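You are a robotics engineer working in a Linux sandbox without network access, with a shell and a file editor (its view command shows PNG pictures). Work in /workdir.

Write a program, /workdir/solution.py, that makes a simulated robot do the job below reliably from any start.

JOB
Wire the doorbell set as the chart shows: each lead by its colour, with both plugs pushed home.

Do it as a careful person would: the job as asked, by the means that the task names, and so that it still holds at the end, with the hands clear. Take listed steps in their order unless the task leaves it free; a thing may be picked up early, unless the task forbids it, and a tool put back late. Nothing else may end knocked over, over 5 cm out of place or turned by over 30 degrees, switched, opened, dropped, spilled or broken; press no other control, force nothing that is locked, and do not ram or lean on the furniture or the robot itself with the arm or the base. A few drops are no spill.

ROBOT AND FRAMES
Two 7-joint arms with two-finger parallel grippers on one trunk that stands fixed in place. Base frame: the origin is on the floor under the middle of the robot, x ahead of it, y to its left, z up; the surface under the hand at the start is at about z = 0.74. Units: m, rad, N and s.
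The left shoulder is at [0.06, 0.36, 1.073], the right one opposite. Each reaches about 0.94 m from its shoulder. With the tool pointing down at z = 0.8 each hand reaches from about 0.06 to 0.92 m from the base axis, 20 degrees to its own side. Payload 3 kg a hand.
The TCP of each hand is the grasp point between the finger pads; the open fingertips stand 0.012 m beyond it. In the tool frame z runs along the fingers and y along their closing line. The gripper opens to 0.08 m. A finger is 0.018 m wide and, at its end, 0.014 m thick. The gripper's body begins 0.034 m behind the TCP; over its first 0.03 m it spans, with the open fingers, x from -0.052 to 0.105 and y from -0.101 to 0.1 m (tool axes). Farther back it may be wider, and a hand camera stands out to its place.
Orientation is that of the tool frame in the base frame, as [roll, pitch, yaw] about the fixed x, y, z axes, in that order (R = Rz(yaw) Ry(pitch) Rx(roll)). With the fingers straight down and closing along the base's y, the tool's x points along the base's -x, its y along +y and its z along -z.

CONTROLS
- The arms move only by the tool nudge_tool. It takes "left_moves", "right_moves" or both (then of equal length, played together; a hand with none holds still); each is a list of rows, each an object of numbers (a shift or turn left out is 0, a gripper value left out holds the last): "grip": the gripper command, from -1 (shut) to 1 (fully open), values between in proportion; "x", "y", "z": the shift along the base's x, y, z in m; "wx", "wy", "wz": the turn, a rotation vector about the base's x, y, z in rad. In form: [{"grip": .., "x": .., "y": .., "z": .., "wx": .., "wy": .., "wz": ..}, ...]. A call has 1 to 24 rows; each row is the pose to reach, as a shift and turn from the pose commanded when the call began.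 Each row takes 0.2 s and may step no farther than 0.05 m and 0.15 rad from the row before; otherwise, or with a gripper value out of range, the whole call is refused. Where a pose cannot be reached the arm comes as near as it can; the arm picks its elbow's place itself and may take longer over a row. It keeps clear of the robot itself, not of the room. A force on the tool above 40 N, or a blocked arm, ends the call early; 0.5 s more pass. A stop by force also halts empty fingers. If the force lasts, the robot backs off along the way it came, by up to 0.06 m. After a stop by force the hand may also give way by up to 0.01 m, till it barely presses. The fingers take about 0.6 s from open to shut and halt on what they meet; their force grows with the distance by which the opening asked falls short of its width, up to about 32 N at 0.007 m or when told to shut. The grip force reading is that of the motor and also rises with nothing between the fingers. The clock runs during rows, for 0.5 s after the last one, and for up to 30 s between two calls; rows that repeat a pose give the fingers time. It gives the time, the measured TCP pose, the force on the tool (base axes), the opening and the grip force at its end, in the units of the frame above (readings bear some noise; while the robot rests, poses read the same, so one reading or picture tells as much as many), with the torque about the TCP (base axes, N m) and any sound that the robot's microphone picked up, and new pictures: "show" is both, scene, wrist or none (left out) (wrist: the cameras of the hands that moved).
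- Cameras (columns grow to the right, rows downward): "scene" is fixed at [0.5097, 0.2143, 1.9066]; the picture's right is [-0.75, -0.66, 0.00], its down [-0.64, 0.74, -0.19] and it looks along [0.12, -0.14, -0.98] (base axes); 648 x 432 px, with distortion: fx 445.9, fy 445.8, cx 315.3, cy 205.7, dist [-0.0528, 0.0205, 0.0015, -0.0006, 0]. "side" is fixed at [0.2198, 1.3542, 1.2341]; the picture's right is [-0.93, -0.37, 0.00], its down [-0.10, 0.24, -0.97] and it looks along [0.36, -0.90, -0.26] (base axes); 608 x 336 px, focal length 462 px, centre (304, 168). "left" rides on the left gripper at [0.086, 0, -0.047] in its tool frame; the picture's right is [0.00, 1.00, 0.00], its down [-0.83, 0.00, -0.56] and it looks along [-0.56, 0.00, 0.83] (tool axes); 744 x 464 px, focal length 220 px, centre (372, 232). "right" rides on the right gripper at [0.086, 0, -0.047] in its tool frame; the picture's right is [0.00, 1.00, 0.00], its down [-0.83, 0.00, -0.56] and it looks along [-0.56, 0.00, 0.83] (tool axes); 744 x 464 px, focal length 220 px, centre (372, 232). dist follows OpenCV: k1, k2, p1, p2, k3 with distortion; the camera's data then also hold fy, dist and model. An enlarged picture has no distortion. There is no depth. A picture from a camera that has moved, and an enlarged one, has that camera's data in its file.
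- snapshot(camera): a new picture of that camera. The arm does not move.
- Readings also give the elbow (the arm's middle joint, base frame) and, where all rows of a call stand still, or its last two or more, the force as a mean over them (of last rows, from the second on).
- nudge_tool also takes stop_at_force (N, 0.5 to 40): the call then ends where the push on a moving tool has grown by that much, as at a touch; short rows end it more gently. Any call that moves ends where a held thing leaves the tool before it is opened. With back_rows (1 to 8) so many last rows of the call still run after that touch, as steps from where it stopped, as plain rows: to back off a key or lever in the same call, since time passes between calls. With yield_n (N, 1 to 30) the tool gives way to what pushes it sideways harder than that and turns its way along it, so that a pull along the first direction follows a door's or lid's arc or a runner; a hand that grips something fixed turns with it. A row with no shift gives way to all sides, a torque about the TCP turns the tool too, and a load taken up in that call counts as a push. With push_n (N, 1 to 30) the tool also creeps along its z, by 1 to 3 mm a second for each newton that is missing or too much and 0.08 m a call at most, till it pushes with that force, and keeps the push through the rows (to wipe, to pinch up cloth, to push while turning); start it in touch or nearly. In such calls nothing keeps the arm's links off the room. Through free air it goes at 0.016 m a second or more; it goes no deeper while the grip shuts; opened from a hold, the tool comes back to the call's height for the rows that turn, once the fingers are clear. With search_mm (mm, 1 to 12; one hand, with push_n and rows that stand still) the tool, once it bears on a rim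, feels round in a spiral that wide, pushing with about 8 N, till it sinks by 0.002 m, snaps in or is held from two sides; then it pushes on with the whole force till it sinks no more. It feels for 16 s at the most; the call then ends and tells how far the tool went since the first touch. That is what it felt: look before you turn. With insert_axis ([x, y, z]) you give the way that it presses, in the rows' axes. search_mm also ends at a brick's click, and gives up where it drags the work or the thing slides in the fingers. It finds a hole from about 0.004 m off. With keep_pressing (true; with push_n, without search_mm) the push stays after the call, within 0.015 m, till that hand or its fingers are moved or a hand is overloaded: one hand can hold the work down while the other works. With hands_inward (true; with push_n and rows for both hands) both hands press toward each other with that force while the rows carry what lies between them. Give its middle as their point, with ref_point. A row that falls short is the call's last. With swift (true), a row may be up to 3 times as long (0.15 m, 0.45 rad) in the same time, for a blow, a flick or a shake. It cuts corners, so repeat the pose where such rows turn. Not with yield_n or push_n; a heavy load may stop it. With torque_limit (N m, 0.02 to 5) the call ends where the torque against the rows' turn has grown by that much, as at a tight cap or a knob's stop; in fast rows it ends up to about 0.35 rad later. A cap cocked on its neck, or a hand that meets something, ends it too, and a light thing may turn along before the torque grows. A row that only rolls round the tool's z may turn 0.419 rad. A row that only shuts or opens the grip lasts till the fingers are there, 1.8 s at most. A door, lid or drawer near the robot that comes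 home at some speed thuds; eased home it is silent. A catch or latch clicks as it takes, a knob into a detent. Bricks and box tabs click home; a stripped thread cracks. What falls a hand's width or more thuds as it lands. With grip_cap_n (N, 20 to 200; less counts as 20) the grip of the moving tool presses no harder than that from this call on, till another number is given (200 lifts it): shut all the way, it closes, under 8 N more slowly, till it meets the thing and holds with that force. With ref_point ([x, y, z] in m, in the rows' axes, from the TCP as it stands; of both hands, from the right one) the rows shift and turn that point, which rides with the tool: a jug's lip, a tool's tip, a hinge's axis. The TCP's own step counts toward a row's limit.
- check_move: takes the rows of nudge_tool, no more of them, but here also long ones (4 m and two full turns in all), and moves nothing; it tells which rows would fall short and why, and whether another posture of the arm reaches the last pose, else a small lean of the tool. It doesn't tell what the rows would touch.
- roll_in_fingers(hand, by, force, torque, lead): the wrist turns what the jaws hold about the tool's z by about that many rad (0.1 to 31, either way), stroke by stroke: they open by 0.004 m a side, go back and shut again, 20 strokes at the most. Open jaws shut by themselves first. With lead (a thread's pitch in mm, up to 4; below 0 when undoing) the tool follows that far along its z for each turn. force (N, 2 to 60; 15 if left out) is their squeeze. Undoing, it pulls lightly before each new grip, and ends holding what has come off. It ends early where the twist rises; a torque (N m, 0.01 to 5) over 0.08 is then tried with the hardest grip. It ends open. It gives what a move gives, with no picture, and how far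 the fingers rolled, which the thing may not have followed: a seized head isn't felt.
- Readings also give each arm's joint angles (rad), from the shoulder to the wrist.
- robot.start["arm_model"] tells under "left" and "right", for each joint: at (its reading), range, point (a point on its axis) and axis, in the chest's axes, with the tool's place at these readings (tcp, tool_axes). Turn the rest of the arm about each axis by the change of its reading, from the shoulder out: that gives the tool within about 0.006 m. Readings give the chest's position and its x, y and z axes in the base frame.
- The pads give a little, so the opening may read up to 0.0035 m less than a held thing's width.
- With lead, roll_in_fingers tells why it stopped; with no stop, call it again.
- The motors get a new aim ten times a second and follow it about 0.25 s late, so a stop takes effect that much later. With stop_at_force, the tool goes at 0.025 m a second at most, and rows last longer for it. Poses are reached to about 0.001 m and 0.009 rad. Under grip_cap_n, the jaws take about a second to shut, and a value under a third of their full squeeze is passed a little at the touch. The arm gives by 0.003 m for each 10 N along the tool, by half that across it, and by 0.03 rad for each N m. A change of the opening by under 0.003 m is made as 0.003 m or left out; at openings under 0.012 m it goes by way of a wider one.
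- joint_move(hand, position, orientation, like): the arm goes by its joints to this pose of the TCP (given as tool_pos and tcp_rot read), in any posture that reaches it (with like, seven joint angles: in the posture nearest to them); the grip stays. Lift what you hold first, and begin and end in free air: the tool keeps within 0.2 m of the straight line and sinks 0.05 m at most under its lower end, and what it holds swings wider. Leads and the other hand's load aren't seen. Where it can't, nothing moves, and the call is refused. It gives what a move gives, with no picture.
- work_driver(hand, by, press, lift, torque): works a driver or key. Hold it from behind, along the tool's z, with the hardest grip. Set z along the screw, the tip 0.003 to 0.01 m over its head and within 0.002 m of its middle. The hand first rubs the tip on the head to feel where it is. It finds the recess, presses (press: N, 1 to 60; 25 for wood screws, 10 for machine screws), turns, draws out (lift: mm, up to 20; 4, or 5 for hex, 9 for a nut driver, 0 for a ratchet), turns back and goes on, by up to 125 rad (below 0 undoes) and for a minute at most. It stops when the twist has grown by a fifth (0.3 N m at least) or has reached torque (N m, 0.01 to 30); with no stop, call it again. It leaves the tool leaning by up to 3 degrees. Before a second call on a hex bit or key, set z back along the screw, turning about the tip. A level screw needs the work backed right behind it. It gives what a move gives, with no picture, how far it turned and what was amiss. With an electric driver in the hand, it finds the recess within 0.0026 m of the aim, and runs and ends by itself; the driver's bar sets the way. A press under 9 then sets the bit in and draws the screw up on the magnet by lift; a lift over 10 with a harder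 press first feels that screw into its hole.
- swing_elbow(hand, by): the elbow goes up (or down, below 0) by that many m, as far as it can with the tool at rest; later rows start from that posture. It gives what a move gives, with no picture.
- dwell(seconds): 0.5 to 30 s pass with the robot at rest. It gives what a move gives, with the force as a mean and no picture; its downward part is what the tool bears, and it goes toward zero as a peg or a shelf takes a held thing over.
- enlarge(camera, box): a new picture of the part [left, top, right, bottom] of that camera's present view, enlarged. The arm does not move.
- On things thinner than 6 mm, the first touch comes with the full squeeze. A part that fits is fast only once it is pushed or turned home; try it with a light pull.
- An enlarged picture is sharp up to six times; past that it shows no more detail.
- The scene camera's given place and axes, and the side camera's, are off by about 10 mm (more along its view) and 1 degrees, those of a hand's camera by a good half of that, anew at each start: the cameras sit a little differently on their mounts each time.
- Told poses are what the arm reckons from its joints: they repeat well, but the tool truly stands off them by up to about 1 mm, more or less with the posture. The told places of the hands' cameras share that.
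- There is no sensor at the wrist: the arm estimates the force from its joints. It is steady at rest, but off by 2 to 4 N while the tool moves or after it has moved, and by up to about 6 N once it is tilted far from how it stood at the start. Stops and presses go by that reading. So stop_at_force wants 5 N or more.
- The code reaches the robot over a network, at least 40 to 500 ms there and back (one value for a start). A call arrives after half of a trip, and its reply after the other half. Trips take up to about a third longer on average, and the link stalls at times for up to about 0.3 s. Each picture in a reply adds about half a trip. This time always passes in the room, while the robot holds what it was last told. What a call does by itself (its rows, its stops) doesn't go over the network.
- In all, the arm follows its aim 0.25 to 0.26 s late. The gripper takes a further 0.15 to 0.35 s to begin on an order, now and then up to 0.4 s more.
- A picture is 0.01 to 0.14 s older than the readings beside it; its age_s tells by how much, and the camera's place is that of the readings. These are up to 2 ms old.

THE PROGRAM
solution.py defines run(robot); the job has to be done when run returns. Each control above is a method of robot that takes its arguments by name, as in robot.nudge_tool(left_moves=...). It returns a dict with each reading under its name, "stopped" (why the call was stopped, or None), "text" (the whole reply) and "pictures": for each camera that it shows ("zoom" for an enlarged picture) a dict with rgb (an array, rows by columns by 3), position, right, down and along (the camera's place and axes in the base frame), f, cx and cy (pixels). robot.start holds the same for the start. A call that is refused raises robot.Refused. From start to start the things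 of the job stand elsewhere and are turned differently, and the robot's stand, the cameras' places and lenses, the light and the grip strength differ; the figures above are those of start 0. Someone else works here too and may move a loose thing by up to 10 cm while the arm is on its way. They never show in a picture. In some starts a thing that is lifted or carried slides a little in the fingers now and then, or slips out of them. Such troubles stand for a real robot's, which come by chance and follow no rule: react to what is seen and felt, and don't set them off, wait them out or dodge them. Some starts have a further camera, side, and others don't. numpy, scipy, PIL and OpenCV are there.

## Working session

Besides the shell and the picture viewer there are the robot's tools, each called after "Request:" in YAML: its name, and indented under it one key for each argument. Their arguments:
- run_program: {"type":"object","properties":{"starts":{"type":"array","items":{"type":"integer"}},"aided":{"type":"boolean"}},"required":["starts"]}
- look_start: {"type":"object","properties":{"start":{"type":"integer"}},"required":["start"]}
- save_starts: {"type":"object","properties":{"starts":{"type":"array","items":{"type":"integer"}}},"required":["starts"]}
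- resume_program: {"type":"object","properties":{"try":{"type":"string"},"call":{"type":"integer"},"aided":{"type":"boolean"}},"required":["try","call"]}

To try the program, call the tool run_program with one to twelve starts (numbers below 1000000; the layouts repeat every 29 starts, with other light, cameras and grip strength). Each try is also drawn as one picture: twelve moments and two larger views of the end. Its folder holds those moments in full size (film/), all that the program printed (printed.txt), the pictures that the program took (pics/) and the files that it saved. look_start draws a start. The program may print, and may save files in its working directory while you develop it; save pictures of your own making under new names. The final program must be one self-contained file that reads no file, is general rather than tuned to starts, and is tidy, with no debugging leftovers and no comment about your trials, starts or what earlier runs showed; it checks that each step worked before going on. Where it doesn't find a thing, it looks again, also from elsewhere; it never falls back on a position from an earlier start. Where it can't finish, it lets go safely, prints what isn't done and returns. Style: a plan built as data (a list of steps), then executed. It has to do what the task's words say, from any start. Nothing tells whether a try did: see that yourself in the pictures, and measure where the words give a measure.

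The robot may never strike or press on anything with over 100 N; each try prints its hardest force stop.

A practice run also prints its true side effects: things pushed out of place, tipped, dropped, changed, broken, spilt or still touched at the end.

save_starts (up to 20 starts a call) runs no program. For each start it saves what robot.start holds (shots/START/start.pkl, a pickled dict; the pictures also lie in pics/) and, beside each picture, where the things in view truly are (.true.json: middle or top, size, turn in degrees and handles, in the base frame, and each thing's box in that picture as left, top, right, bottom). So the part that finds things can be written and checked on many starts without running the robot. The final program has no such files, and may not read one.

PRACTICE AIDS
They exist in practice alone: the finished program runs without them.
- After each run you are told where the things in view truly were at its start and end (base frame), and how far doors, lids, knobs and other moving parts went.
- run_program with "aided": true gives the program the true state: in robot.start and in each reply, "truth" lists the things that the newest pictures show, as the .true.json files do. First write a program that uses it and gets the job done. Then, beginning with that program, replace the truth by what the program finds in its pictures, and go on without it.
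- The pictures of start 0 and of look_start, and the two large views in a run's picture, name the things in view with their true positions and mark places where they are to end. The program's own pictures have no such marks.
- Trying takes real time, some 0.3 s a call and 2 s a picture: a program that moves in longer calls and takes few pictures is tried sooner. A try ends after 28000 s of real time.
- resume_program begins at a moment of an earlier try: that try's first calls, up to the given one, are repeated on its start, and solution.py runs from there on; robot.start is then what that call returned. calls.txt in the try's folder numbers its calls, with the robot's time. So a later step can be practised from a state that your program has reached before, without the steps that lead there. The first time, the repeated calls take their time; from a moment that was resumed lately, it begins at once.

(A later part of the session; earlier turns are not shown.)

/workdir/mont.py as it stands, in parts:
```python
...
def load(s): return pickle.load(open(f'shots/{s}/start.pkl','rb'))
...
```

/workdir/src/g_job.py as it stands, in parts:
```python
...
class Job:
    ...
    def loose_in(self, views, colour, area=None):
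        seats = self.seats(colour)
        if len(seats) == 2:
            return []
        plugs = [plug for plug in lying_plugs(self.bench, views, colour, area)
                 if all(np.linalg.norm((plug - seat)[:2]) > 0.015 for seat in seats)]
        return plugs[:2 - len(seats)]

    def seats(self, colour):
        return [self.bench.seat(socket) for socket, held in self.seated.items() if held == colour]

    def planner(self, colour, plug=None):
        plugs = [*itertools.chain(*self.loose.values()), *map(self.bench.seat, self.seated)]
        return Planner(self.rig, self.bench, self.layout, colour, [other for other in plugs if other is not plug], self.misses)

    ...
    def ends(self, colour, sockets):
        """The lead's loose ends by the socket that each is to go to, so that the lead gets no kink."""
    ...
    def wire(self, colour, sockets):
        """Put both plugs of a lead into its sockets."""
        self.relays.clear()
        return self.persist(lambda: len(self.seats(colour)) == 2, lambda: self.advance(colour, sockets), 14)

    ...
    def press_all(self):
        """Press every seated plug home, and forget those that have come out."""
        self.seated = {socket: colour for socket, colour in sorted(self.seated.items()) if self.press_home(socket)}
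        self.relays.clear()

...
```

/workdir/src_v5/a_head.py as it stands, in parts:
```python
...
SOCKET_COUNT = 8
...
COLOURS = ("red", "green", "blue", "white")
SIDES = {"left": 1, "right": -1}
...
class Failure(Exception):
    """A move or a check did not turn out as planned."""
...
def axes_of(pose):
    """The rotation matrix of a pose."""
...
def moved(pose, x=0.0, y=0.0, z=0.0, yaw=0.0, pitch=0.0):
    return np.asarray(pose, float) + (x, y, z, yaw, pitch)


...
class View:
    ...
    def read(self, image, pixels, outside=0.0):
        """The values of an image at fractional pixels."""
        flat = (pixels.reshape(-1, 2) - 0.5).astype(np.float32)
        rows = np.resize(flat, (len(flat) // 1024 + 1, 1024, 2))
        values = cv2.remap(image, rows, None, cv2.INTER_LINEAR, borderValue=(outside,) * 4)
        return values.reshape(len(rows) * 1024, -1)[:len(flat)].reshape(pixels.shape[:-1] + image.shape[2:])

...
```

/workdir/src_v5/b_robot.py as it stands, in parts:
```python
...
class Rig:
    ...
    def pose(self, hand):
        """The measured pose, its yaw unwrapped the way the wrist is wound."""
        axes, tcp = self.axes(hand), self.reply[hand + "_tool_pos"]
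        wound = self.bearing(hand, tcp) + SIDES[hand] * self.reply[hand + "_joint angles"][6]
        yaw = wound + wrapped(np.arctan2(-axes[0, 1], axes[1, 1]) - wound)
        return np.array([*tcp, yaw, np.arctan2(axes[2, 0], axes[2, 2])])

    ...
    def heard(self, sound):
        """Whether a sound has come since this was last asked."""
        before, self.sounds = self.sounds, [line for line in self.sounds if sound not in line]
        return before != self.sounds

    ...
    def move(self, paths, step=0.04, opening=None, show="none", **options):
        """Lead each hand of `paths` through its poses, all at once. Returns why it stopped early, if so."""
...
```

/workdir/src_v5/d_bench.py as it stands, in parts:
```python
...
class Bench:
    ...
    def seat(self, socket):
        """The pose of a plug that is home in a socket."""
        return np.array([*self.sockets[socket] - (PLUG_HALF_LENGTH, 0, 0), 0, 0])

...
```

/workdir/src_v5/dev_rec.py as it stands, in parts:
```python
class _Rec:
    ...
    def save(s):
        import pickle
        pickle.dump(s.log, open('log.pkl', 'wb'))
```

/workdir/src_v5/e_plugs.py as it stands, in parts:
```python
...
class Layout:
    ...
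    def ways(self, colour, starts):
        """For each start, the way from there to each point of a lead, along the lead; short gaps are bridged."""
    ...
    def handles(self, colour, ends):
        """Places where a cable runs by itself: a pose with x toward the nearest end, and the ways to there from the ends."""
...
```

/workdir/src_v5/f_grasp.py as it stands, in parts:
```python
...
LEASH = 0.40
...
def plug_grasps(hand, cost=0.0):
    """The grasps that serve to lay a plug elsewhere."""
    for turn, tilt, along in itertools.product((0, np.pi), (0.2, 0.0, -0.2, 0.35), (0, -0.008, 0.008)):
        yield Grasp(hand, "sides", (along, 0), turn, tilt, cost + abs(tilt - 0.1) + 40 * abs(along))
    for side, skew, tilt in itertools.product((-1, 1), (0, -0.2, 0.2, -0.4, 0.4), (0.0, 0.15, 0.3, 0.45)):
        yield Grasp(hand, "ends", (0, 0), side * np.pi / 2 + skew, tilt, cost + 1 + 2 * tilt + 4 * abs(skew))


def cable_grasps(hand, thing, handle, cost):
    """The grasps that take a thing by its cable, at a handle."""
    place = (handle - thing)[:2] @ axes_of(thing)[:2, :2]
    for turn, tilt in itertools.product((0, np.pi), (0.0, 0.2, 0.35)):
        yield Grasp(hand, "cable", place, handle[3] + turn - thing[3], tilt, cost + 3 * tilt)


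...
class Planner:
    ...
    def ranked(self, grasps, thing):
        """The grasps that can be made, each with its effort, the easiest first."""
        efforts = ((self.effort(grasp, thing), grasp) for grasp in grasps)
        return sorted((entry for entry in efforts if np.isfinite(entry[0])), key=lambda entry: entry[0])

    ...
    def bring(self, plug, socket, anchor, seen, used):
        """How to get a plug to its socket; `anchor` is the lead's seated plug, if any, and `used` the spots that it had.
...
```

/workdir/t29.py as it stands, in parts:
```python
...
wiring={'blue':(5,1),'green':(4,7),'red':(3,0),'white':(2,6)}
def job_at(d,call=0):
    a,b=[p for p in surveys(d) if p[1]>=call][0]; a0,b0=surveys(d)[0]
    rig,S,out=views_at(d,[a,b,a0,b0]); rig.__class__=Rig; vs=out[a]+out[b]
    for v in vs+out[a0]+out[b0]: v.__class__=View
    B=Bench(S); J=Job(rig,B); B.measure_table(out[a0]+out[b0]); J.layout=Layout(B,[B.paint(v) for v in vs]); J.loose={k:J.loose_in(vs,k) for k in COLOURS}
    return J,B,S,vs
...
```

View /workdir/view/a.png

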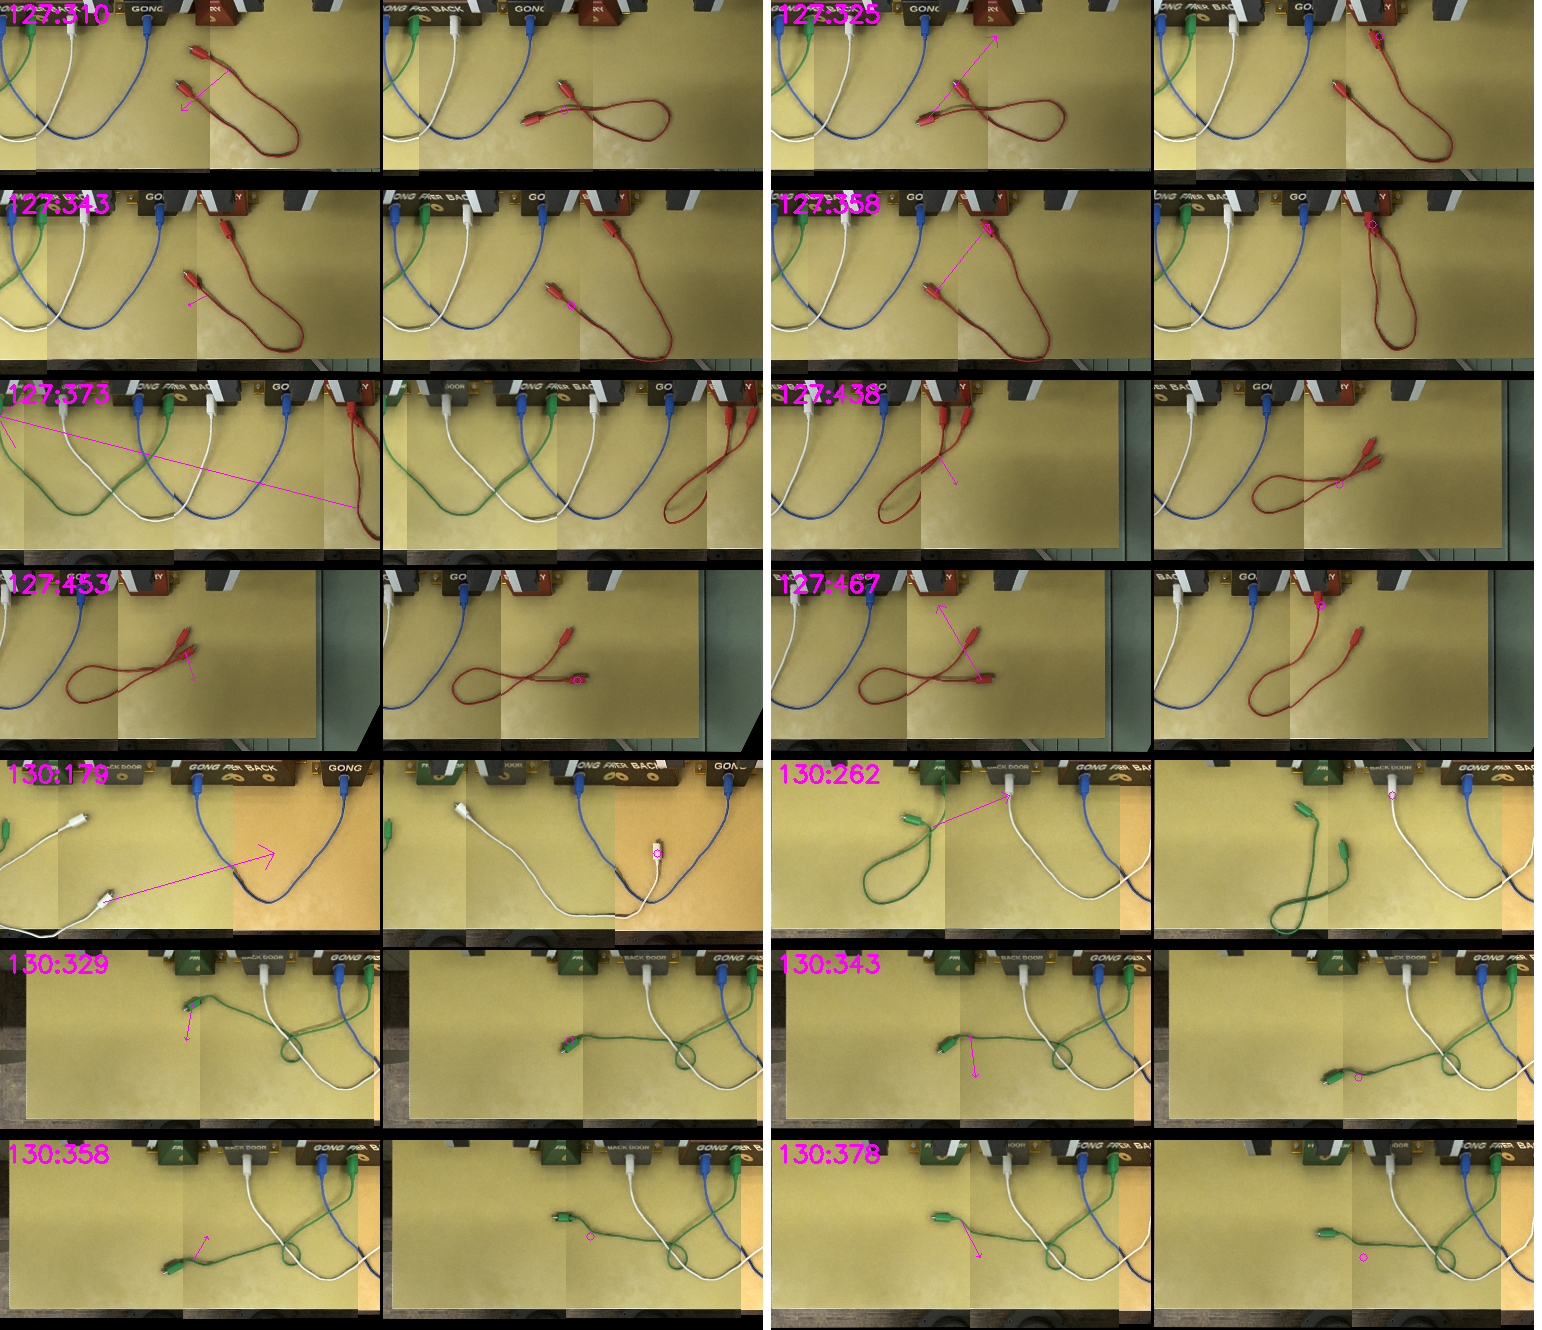

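```bash
cd /workdir && python - <<'EOF'
import pickle,numpy as np
np.set_printoptions(precision=4,suppress=True,linewidth=200)
for d,c,h in (('014_start127',338,'right'),('014_start130',192,'right'),('013_start51',143,'right'),('013_start51',330,'right')):
    log=pickle.load(open(f'runs/{d}/log.pkl','rb'))
    print(d)
    for i in range(c-4,c+4):
        n,k,r=log[i]
        rows=k.get(h+'_moves',[])
        if h+'_tool_pos' not in r: continue
        print(i,{a:b for a,b in k.items() if 'moves' not in a and a!='show'},len(rows),np.array(r[h+'_tool_pos']),r[h+'_wrist_force'],r[h+'_finger_gap'],(r['stopped'] or '')[:90])
        if 'search_mm' in k: print('    ',[l for l in r['text'].splitlines() if 'search' in l or 'felt' in l or 'touch' in l])
EOF
grep -E '^\[(33[0-8])\]' runs/014_start127/dev.txt | cut -c1-150;  grep -E '^\[(18[0-9]|19[0-2])\]' runs/014_start130/dev.txt | cut -c1-150
```

```text
014_start127
334 {} 22 [ 0.7046 -0.4669  0.8465] [-0.6, -0.7, 3.5] 0.0138 
335 {} 7 [ 0.7272 -0.4889  0.8001] [-0.4, -2.0, 1.5] 0.0138 
336 {'stop_at_force': 12} 6 [ 0.7315 -0.4889  0.7811] [-0.4, -2.0, 3.9] 0.0138 
337 {'stop_at_force': 24} 13 [ 0.7575 -0.491   0.7793] [-1.6, -1.3, 2.3] 0.0138 stopped in row 13 (right hand): the force on the tool changed by as much as was asked; the
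338 {'push_n': 20, 'search_mm': 5, 'insert_axis': [1, 0, 0]} 10 [ 0.7582 -0.4931  0.7863] [-4.9, 0.9, 3.0] 0.0139 
     ['the right tool went since the first touch: [0.0007, -0.002, 0.0069]']
339 {'stop_at_force': 10} 22 [ 0.7564 -0.4931  0.7867] [-2.9, -0.5, 1.5] 0.0138 stopped in row 3 (right hand): the force on the tool changed by as much as was asked; the 
340 {} 1 [ 0.7575 -0.494   0.7876] [-0.1, -0.5, 1.8] 0.0498 
341 {} 6 [ 0.7576 -0.4942  0.8792] [-0.9, -0.3, 3.2] 0.0498 
014_start130
188 {} 22 [ 0.6677 -0.1045  0.8531] [-1.6, 0.2, 1.1] 0.0134 
189 {} 11 [ 0.7261 -0.2138  0.8009] [0.0, -0.6, 0.1] 0.0134 
190 {'stop_at_force': 12} 6 [ 0.7312 -0.2149  0.7805] [-1.4, 0.6, 1.0] 0.0134 
191 {'stop_at_force': 24} 13 [ 0.7521 -0.2143  0.7788] [-2.6, -1.0, -2.3] 0.0134 stopped in row 12 (right hand): the force on the tool changed by as much as was asked; the
192 {'push_n': 20, 'search_mm': 5, 'insert_axis': [1, 0, 0]} 10 [ 0.753  -0.2148  0.7839] [-9.2, -2.3, 1.3] 0.0134 
     ['the right tool went since the first touch: [0.0008, -0.0006, 0.0052]']
193 {'stop_at_force': 10} 22 [ 0.6457 -0.2148  0.7846] [-0.8, 1.1, 1.4] 0.0134 
194 {'stop_at_force': 10} 7 [ 0.6407 -0.2144  0.7627] [0.1, -0.5, 0.1] 0.0134 
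195 {} 1 [ 0.6407 -0.2144  0.7627] [0.0, -0.5, 0.2] 0.0505 
013_start51
139 {} 22 [ 0.7184 -0.2842  0.8425] [-2.0, -2.1, 0.4] 0.0135 
140 {} 5 [ 0.7255 -0.2992  0.8007] [-2.4, -1.1, 0.5] 0.0135 
141 {'stop_at_force': 12} 6 [ 0.7313 -0.2999  0.7815] [-1.8, -0.3, 0.9] 0.0135 
142 {'stop_at_force': 24} 13 [ 0.7511 -0.2996  0.7782] [-3.8, -1.6, 1.6] 0.0135 stopped in row 12 (right hand): the force on the tool changed by as much as was asked; the
143 {'push_n': 20, 'search_mm': 5, 'insert_axis': [1, 0, 0]} 10 [ 0.7526 -0.3007  0.7811] [-6.8, -2.5, -1.1] 0.0135 
     ['the right tool went since the first touch: [0.0014, -0.0012, 0.0032]']
144 {'stop_at_force': 10} 22 [ 0.6486 -0.2997  0.7821] [-0.4, -1.1, -2.5] 0.0135 
145 {'stop_at_force': 10} 7 [ 0.64   -0.2998  0.7634] [-2.0, 0.5, -0.5] 0.0135 
146 {} 1 [ 0.6399 -0.2998  0.7636] [-2.0, 0.4, -0.2] 0.0295 
013_start51
326 {} 22 [ 0.7257 -0.4399  0.8401] [-2.5, -1.4, 0.1] 0.014 
327 {} 4 [ 0.7259 -0.4398  0.8017] [-3.6, -1.4, 0.0] 0.014 
328 {'stop_at_force': 12} 6 [ 0.7303 -0.4389  0.7806] [-3.2, -2.9, 0.4] 0.014 
329 {'stop_at_force': 24} 13 [ 0.7519 -0.44    0.7809] [-3.0, -2.9, -1.6] 0.014 stopped in row 12 (right hand): the force on the tool changed by as much as was asked; the
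330 {'push_n': 20, 'search_mm': 5, 'insert_axis': [1, 0, 0]} 10 [ 0.7521 -0.4397  0.7817] [-6.1, 5.5, -10.7] 0.014 
     ['the right tool went since the first touch: [0.0, 0.0, 0.0008]']
331 {'stop_at_force': 10} 22 [ 0.7509 -0.4399  0.7826] [-5.7, -0.8, 0.1] 0.014 stopped in row 2 (right hand): the force on the tool changed by as much as was asked; the 
332 {} 1 [ 0.751  -0.4399  0.7827] [-1.0, -0.7, -1.5] 0.03 
333 {} 6 [ 0.7515 -0.4397  0.8793] [-1.8, 0.4, 0.2] 0.03 
[330] close [ 0.588 -0.353  0.749  1.9   -0.152] [0.92, 0.92]
[332] down False 0.0002 [-0.5, -1.6, 4.0]
[333] shut 0.0002 0.0138 35.9 [0.1, -1.7, 3.5]
[335] carried None 0.0138 [-0.4, -2.0, 1.5] []
[337] push True [] [  0.5  -2.   -1.3  -1.4 -17. ] [-1.6, -1.3, 2.3]
[338] search [] [  1.207  -4.09    5.69   -1.113 -18.144] [-4.9, 0.9, 3.0] None
[338] FAIL the plug did not snap in
[184] close [ 0.547  0.124  0.748 -0.784 -0.032] [0.88, 0.92]
[186] down False 0.0009 [0.2, -1.4, 1.3]
[187] shut 0.0008 0.0137 40.7 [0.2, -1.4, 1.3]
[189] carried None 0.0134 [0.0, -0.6, 0.1] []
[191] push True [] [ -4.    0.2  -2.   -3.2 -13. ] [-2.6, -1.0, -2.3]
[192] search [] [ -3.053  -0.27    3.118  -2.389 -10.982] [-9.2, -2.3, 1.3] None
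[192] FAIL the plug did not snap in
```

```bash
cd /workdir && cat > t38.py <<'EOF'
"""t38.py run_start call colour seated_socket free_socket : offline bring plan"""
from t29 import *
d='runs/'+sys.argv[1].replace('_','_start'); call=int(sys.argv[2]); col=sys.argv[3]; a=int(sys.argv[4]); s=int(sys.argv[5])
J,B,S,vs=job_at(d,call)
J.seated={a:col}
for k,v in wiring.items():
    if k!=col and k in sys.argv[6:]: J.seated.update({x:k for x in v})
J.loose={k:J.loose_in(vs,k) for k in COLOURS}
plug=J.ends(col,wiring[col])[s]; anchor=B.seat(a); print(plug,anchor,len(J.loose[col]))
P=J.planner(col,plug)
for h,w in J.layout.handles(col,[plug,anchor]):
    if w[0]<0.2: print(h[[0,1,3]],w)
for e,g in P.ranked([g for hand in SIDES for g in plug_grasps(hand)],plug)[:5]: print(round(e,1),g.hand,g.way,g.turn,g.tilt)
c,g,_,spot=P.bring(plug,s,anchor,bool(J.loose[col]),[]); print(c,g.hand,g.way,g.place,spot)
m=J.layout.masks[col][::-1,::-1]; im=np.uint8(m)*255
save('view/a.png',cv2.resize(np.dstack([im]*3),None,fx=2,fy=2,interpolation=cv2.INTER_NEAREST))
EOF
python t38.py 014_130 262 green 7 4 blue white
```

```text
[ 0.709  0.285  0.747  1.248 -0.009] [0.763 0.23  0.77  0.    0.   ] 1
[ 0.561  0.294 -0.891] [0.191   inf]
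[ 0.559  0.296 -0.922] [0.193   inf]
[ 0.571  0.282 -0.852] [0.175   inf]
[ 0.57   0.284 -0.857] [0.176   inf]
[ 0.583  0.27  -0.671] [0.159   inf]
[ 0.582  0.271 -0.68 ] [0.16  inf]
[ 0.599  0.259 -0.546] [0.139   inf]
[ 0.594  0.262 -0.58 ] [0.144   inf]
[ 0.607  0.255 -0.372] [0.131   inf]
[ 0.613  0.366 -0.901] [0.188   inf]
[ 0.606  0.374 -0.751] [0.198   inf]
[ 0.618  0.252 -0.175] [0.118   inf]
[ 0.627  0.342 -1.195] [0.161   inf]
[ 0.623  0.352 -1.09 ] [0.171   inf]
[ 0.619  0.358 -0.979] [0.178   inf]
[ 0.63   0.25  -0.146] [0.106   inf]
[ 0.637  0.318 -1.132] [0.135   inf]
[ 0.634  0.326 -1.172] [0.144   inf]
[ 0.631  0.332 -1.202] [0.15  inf]
[ 0.641  0.249 -0.06 ] [0.094   inf]
[ 0.649  0.293 -1.076] [0.107   inf]
[ 0.644  0.304 -1.139] [0.12  inf]
[ 0.642  0.307 -1.138] [0.123   inf]
[0.653 0.249 0.04 ] [0.082   inf]
[ 0.666  0.268 -0.864] [0.078   inf]
[ 0.655  0.283 -1.026] [0.095   inf]
[ 0.654  0.285 -1.045] [0.097   inf]
[ 0.668  0.266 -0.835] [0.075   inf]
[0.699 0.234 2.47 ] [0.061   inf]
[0.703 0.231 2.492] [0.067   inf]
[0.714 0.224 2.664] [0.081   inf]
[0.713 0.224 2.644] [0.079   inf]
6.1 left ends -1.5707963267948966 0.0
6.4 left ends -1.5707963267948966 0.15
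6.8 left ends -1.5707963267948966 0.3
6.9 left ends -1.3707963267948966 0.0
7.0 left ends -1.7707963267948965 0.0
7.304227864960366 left cable [-0.051 -0.006] [0.588 0.245 0.748 1.248 0.   ]
```

View /workdir/view/a.png

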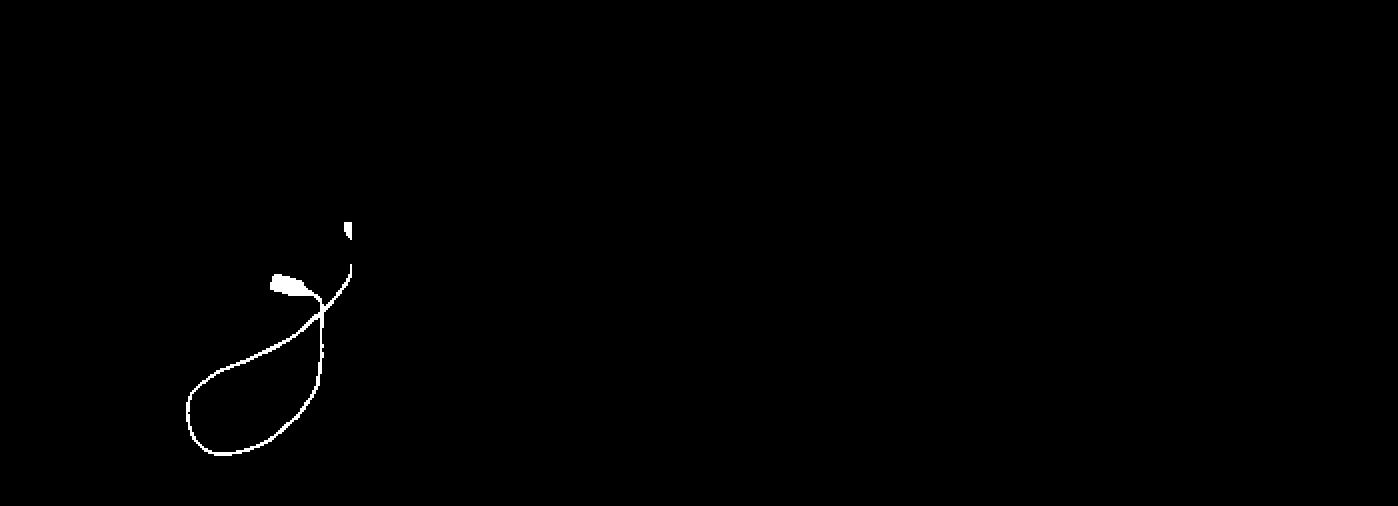

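```bash
cd /workdir && cat > edit.py <<'EOF'
def sub(path, old, new):
    path='src/'+path+'.py'
    s=open(path).read()
    assert s.count(old)==1,(path,old,s.count(old))
    open(path,'w').write(s.replace(old,new))
EOF
python - <<'EOF'
from edit import sub
sub('f_grasp','''def crowding(points, plugs, room):''','''def tail_of(seat):
    """The pose of the cable where it comes down to the table behind a seated plug."""
    return moved(seat, x=-TAIL_LENGTH)


def crowding(points, plugs, room):''')
sub('f_grasp','LEASH = 0.40\n','LEASH, TAIL_LENGTH = 0.40, 0.06\n')
sub('f_grasp','''        for handle, ways in self.layout.handles(self.colour, [plug] if anchor is None else [plug, anchor]):
            if ways[0] < min(0.2, 1.001 * ways[-1]):
                ahead, aside = (handle - plug)[:2] @ axes_of(plug)[:2, :2]
                doubt = 6 * (abs(aside) > -0.4 * ahead)
                leashes.update({grasp: min(LEASH - ways[0], ways[-1] - 0.02) for hand in SIDES
                                for grasp in cable_grasps(hand, plug, handle, 1.5 + 15 * ways[0] + doubt)})
''','''        for handle, ways in self.layout.handles(self.colour, [plug] if anchor is None else [plug, tail_of(anchor)]):
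            from_plug, from_anchor = ways[0], ways[-1] + TAIL_LENGTH
            if from_plug < min(0.2, from_anchor):
                ahead, aside = (handle - plug)[:2] @ axes_of(plug)[:2, :2]
                doubt = 6 * (abs(aside) > -0.4 * ahead)
                leashes.update({grasp: min(LEASH - from_plug, from_anchor - 0.02) for hand in SIDES
                                for grasp in cable_grasps(hand, plug, handle, 1.5 + 15 * from_plug + doubt)})
''')
sub('g_job','known = plugs + self.seats(colour)','known = plugs + [tail_of(seat) for seat in self.seats(colour)]')
sub('g_job','''            if not rig.heard("snap"):
                raise Failure("the plug did not snap in")
''','''            if not rig.heard("snap"):
                rig.move({hand: [moved(rig.pose(hand), x=-0.025)]}, step=0.004)
                raise Failure("the plug did not snap in")
''')
sub('g_job','''        """Press every seated plug home, and forget those that have come out."""
        self.seated =''','''        """Press every seated plug home, and forget those that have come out."""
        self.rig.heard("pop")
        self.seated =''')
sub('g_job','''        for rounds_left in (2, 1, 0):
            self.press_all()
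            if len(self.seated) == SOCKET_COUNT or not rounds_left:
                break
            for colour, sockets in wiring.items():
                if len(self.seats(colour)) < 2:
                    self.wire(colour, sockets)
        return len(self.seated) == SOCKET_COUNT
''','''        for rounds_left in (2, 1, 0):
            self.press_all()
            if len(self.seated) == SOCKET_COUNT and not self.rig.heard("pop"):
                return True
            for colour, sockets in wiring.items():
                if rounds_left and len(self.seats(colour)) < 2:
                    self.wire(colour, sockets)
        return False
''')
EOF
python t38.py 014_130 262 green 7 4 blue white | tail -8; awk 'length>120 && !/^ *dev\(/ {print FILENAME": "FNR": "length}' src/[a-h]_*.py | wc -l; which black ruff flake8 pyflakes pylint 2>/dev/null; python -c "import pyflakes" 
```

```text
[0.714 0.224 2.664] [0.081   inf]
[0.713 0.224 2.644] [0.079   inf]
6.1 left ends -1.5707963267948966 0.0
6.4 left ends -1.5707963267948966 0.15
6.8 left ends -1.5707963267948966 0.3
6.9 left ends -1.3707963267948966 0.0
7.0 left ends -1.7707963267948965 0.0
10.964521482292847 left ends (0, 0) [0.588 0.245 0.748 1.248 0.   ]
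37Traceback (most recent call last):
  File "<string>", line 1, in <module>
    import pyflakes
ModuleNotFoundError: No module named 'pyflakes'
```

```bash
cd /workdir && awk 'length>120 && !/^ *dev\(/ {print FILENAME":"FNR":"$0}' src/[a-h]_*.py | sed 's/src\///' ; grep -n "dev(" src/[a-h]_*.py | grep -vE ':[0-9]+: *dev\(' 
```

```text
a_head.py:6:A pose is (x, y, z, yaw, pitch) in the base frame, with a roll appended where it matters. A plug's frame has its origin in the middle of
c_chart.py:41:    return max(cv2.matchTemplate(label, cv2.resize(word, size, interpolation=cv2.INTER_AREA), cv2.TM_CCOEFF_NORMED).max()
c_chart.py:55:    plates = [(middle, np.array([resemblance(word, label) for label in labels])) for middle, word in name_plates(picture)]
d_bench.py:37:            self.boxes.append(block((self.face_x, self.face_x + depth), (ys[0] - BOX_HALF_WIDTH, ys[-1] + BOX_HALF_WIDTH),
d_bench.py:97:        red, blue, light = np.moveaxis(tints - np.median(tints[top if top.any() else ...].reshape(-1, 3)[::7], 0), -1, 0)
d_bench.py:120:                  "blue": over(local(blue - 0.6 * light) - 0.68, 0.16) * over(blue - 0.38, 0.1) * over(-red - 0.08, 0.06)}
e_plugs.py:3:PLUG_RIM = [(0.0035 * np.sign([np.cos(corner), np.sin(corner)]) + 0.004 * np.array([np.cos(corner + turn), np.sin(corner + turn)]))
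e_plugs.py:30:        fills.append(view.sample(view.shares[colour], placed(plug, block((-0.01, 0, 0.01), (-0.003, 0.003), 0)), np.nan))
e_plugs.py:111:    points = (seen_at + shifts)[:, None] + piece[:, :1] * along[:, None] + piece[:, 1:2] * np.cross((0, 0, 1), along)[:, None]
e_plugs.py:112:    score = np.prod([np.nan_to_num(view.sample(view.shares[colour], points, np.nan), nan=0.4).mean(1) for view in views], axis=0)
e_plugs.py:195:        """Places where a cable runs by itself: a pose with x toward the nearest end, and the ways to there from the ends."""
f_grasp.py:86:        self.rig, self.bench, self.layout, self.colour, self.plugs, self.misses = rig, bench, layout, colour, plugs, misses
f_grasp.py:105:            jaws = placed(grasp.pose_at(thing), block((-0.009, 0, 0.009), np.linspace(-0.5, 0.5, 9) * grasp.opening, -0.012))
f_grasp.py:114:                    for missed, tried in self.misses if missed.way == grasp.way and np.linalg.norm((tried - pose)[:2]) < 0.03)
f_grasp.py:138:        for x, y, yaw in block(self.bench.face_x - np.arange(0.13, 0.26, 0.03), np.arange(-0.2, 0.21, 0.05), np.arange(-7, 8) * 0.3):
f_grasp.py:140:            if all(self.reaches(grasp, moved(fold, x=0.03, y=-0.03 * SIDES[grasp.hand], yaw=-yaw), z) for z in (0, 0.3)):
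f_grasp.py:162:        handles = [(np.linalg.norm((handle - fold)[:2]), handle) for handle, _ in self.layout.handles(self.colour, ends)]
f_grasp.py:166:            direct = all(self.reaches(Grasp(hand, "cable", (0, 0), -place[3], 0), place) for place in (wanted, fold_in(wanted)))
f_grasp.py:167:            berths = sorted(self.berths(wanted) if direct else self.halfway_berths(hand), key=lambda entry: entry[0]) if grasps else []
f_grasp.py:174:                        options.append((effort + cost + self.hindrance(grasp, goal) + self.winding(grasp, fold, goal) / 4,
f_grasp.py:179:        """How to lift the lead by the given plug, or else anywhere by its cable, and stretch it out with its middle free.
f_grasp.py:181:        Returns the cost, the grasp, the thing that it holds, and the poses where the far plug lands and the thing is laid.
f_grasp.py:200:                if cost < cheapest(options)[0] and bench.margin(landing) > 0.1 and self.reaches(grasp, landing, length + 0.04):
f_grasp.py:210:        for x, y, turn in block(bench.face_x - np.arange(0.11, 0.22, 0.02), bench.middle_y + np.arange(-0.45, 0.46, 0.025),
f_grasp.py:218:                       + 15 * max(0.0, 0.13 - np.linalg.norm(pull)) + abs(wrapped(spot[3] - np.arctan2(pull[1], pull[0])))
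f_grasp.py:223:        """How to get a plug to its socket; `anchor` is the lead's seated plug, if any, and `used` the spots that it had.
f_grasp.py:230:                         + abs(plug[1] - self.rig.shoulder[grasp.hand][1]), grasp, plug, None) for grasp in fitting if seen)
f_grasp.py:247:                cost += weight * min(1.5, *(self.hindrance(grasp, later) + self.winding(grasp, later, seat) for grasp in fitting[::2]))
g_job.py:58:        return Planner(self.rig, self.bench, self.layout, colour, [other for other in plugs if other is not plug], self.misses)
g_job.py:91:        views = [self.look_at(grasp, thing, handle, aside, height, grasp.tilt) for aside, height in ((0.06, 0.13), (0, 0.085))]
g_job.py:164:        path = bench.above_boxes([moved(start, z=level - start[2]), moved(end, z=min(level, bench.table_z + 0.1) - end[2])])
g_job.py:169:        self.rig.move({grasp.hand: [moved(end, z=0.004 if grasp.way == "cable" else 0.0005)]}, step=0.004, stop_at_force=6)
g_job.py:244:            other = cheapest(self.planner(colour, plug).fetch(ends, wanted, plug) for plug in (None, *self.loose[colour]))
g_job.py:255:        self.carry(grasp, [moved(start, z=0.09), moved(above, z=0.7 * height), moved(above, z=height), moved(landing, z=height)], 0.025)
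g_job.py:284:        stopped = rig.nudge(hand, [{"x": press / 2}, {"x": press}, {"x": press}, {"x": press, "grip": OPENING / 0.04 - 1}])
g_job.py:326:            options.append((cost + 10 * abs(self.bench.sockets[socket, 1] - plug[1]) - 4 * bool(used), grasp, spot, plug, socket))
h_run.py:21:    print(f"Not done: the {' and '.join(missing)} lead is not plugged in." if missing else "All leads are wired as the chart shows.")
```

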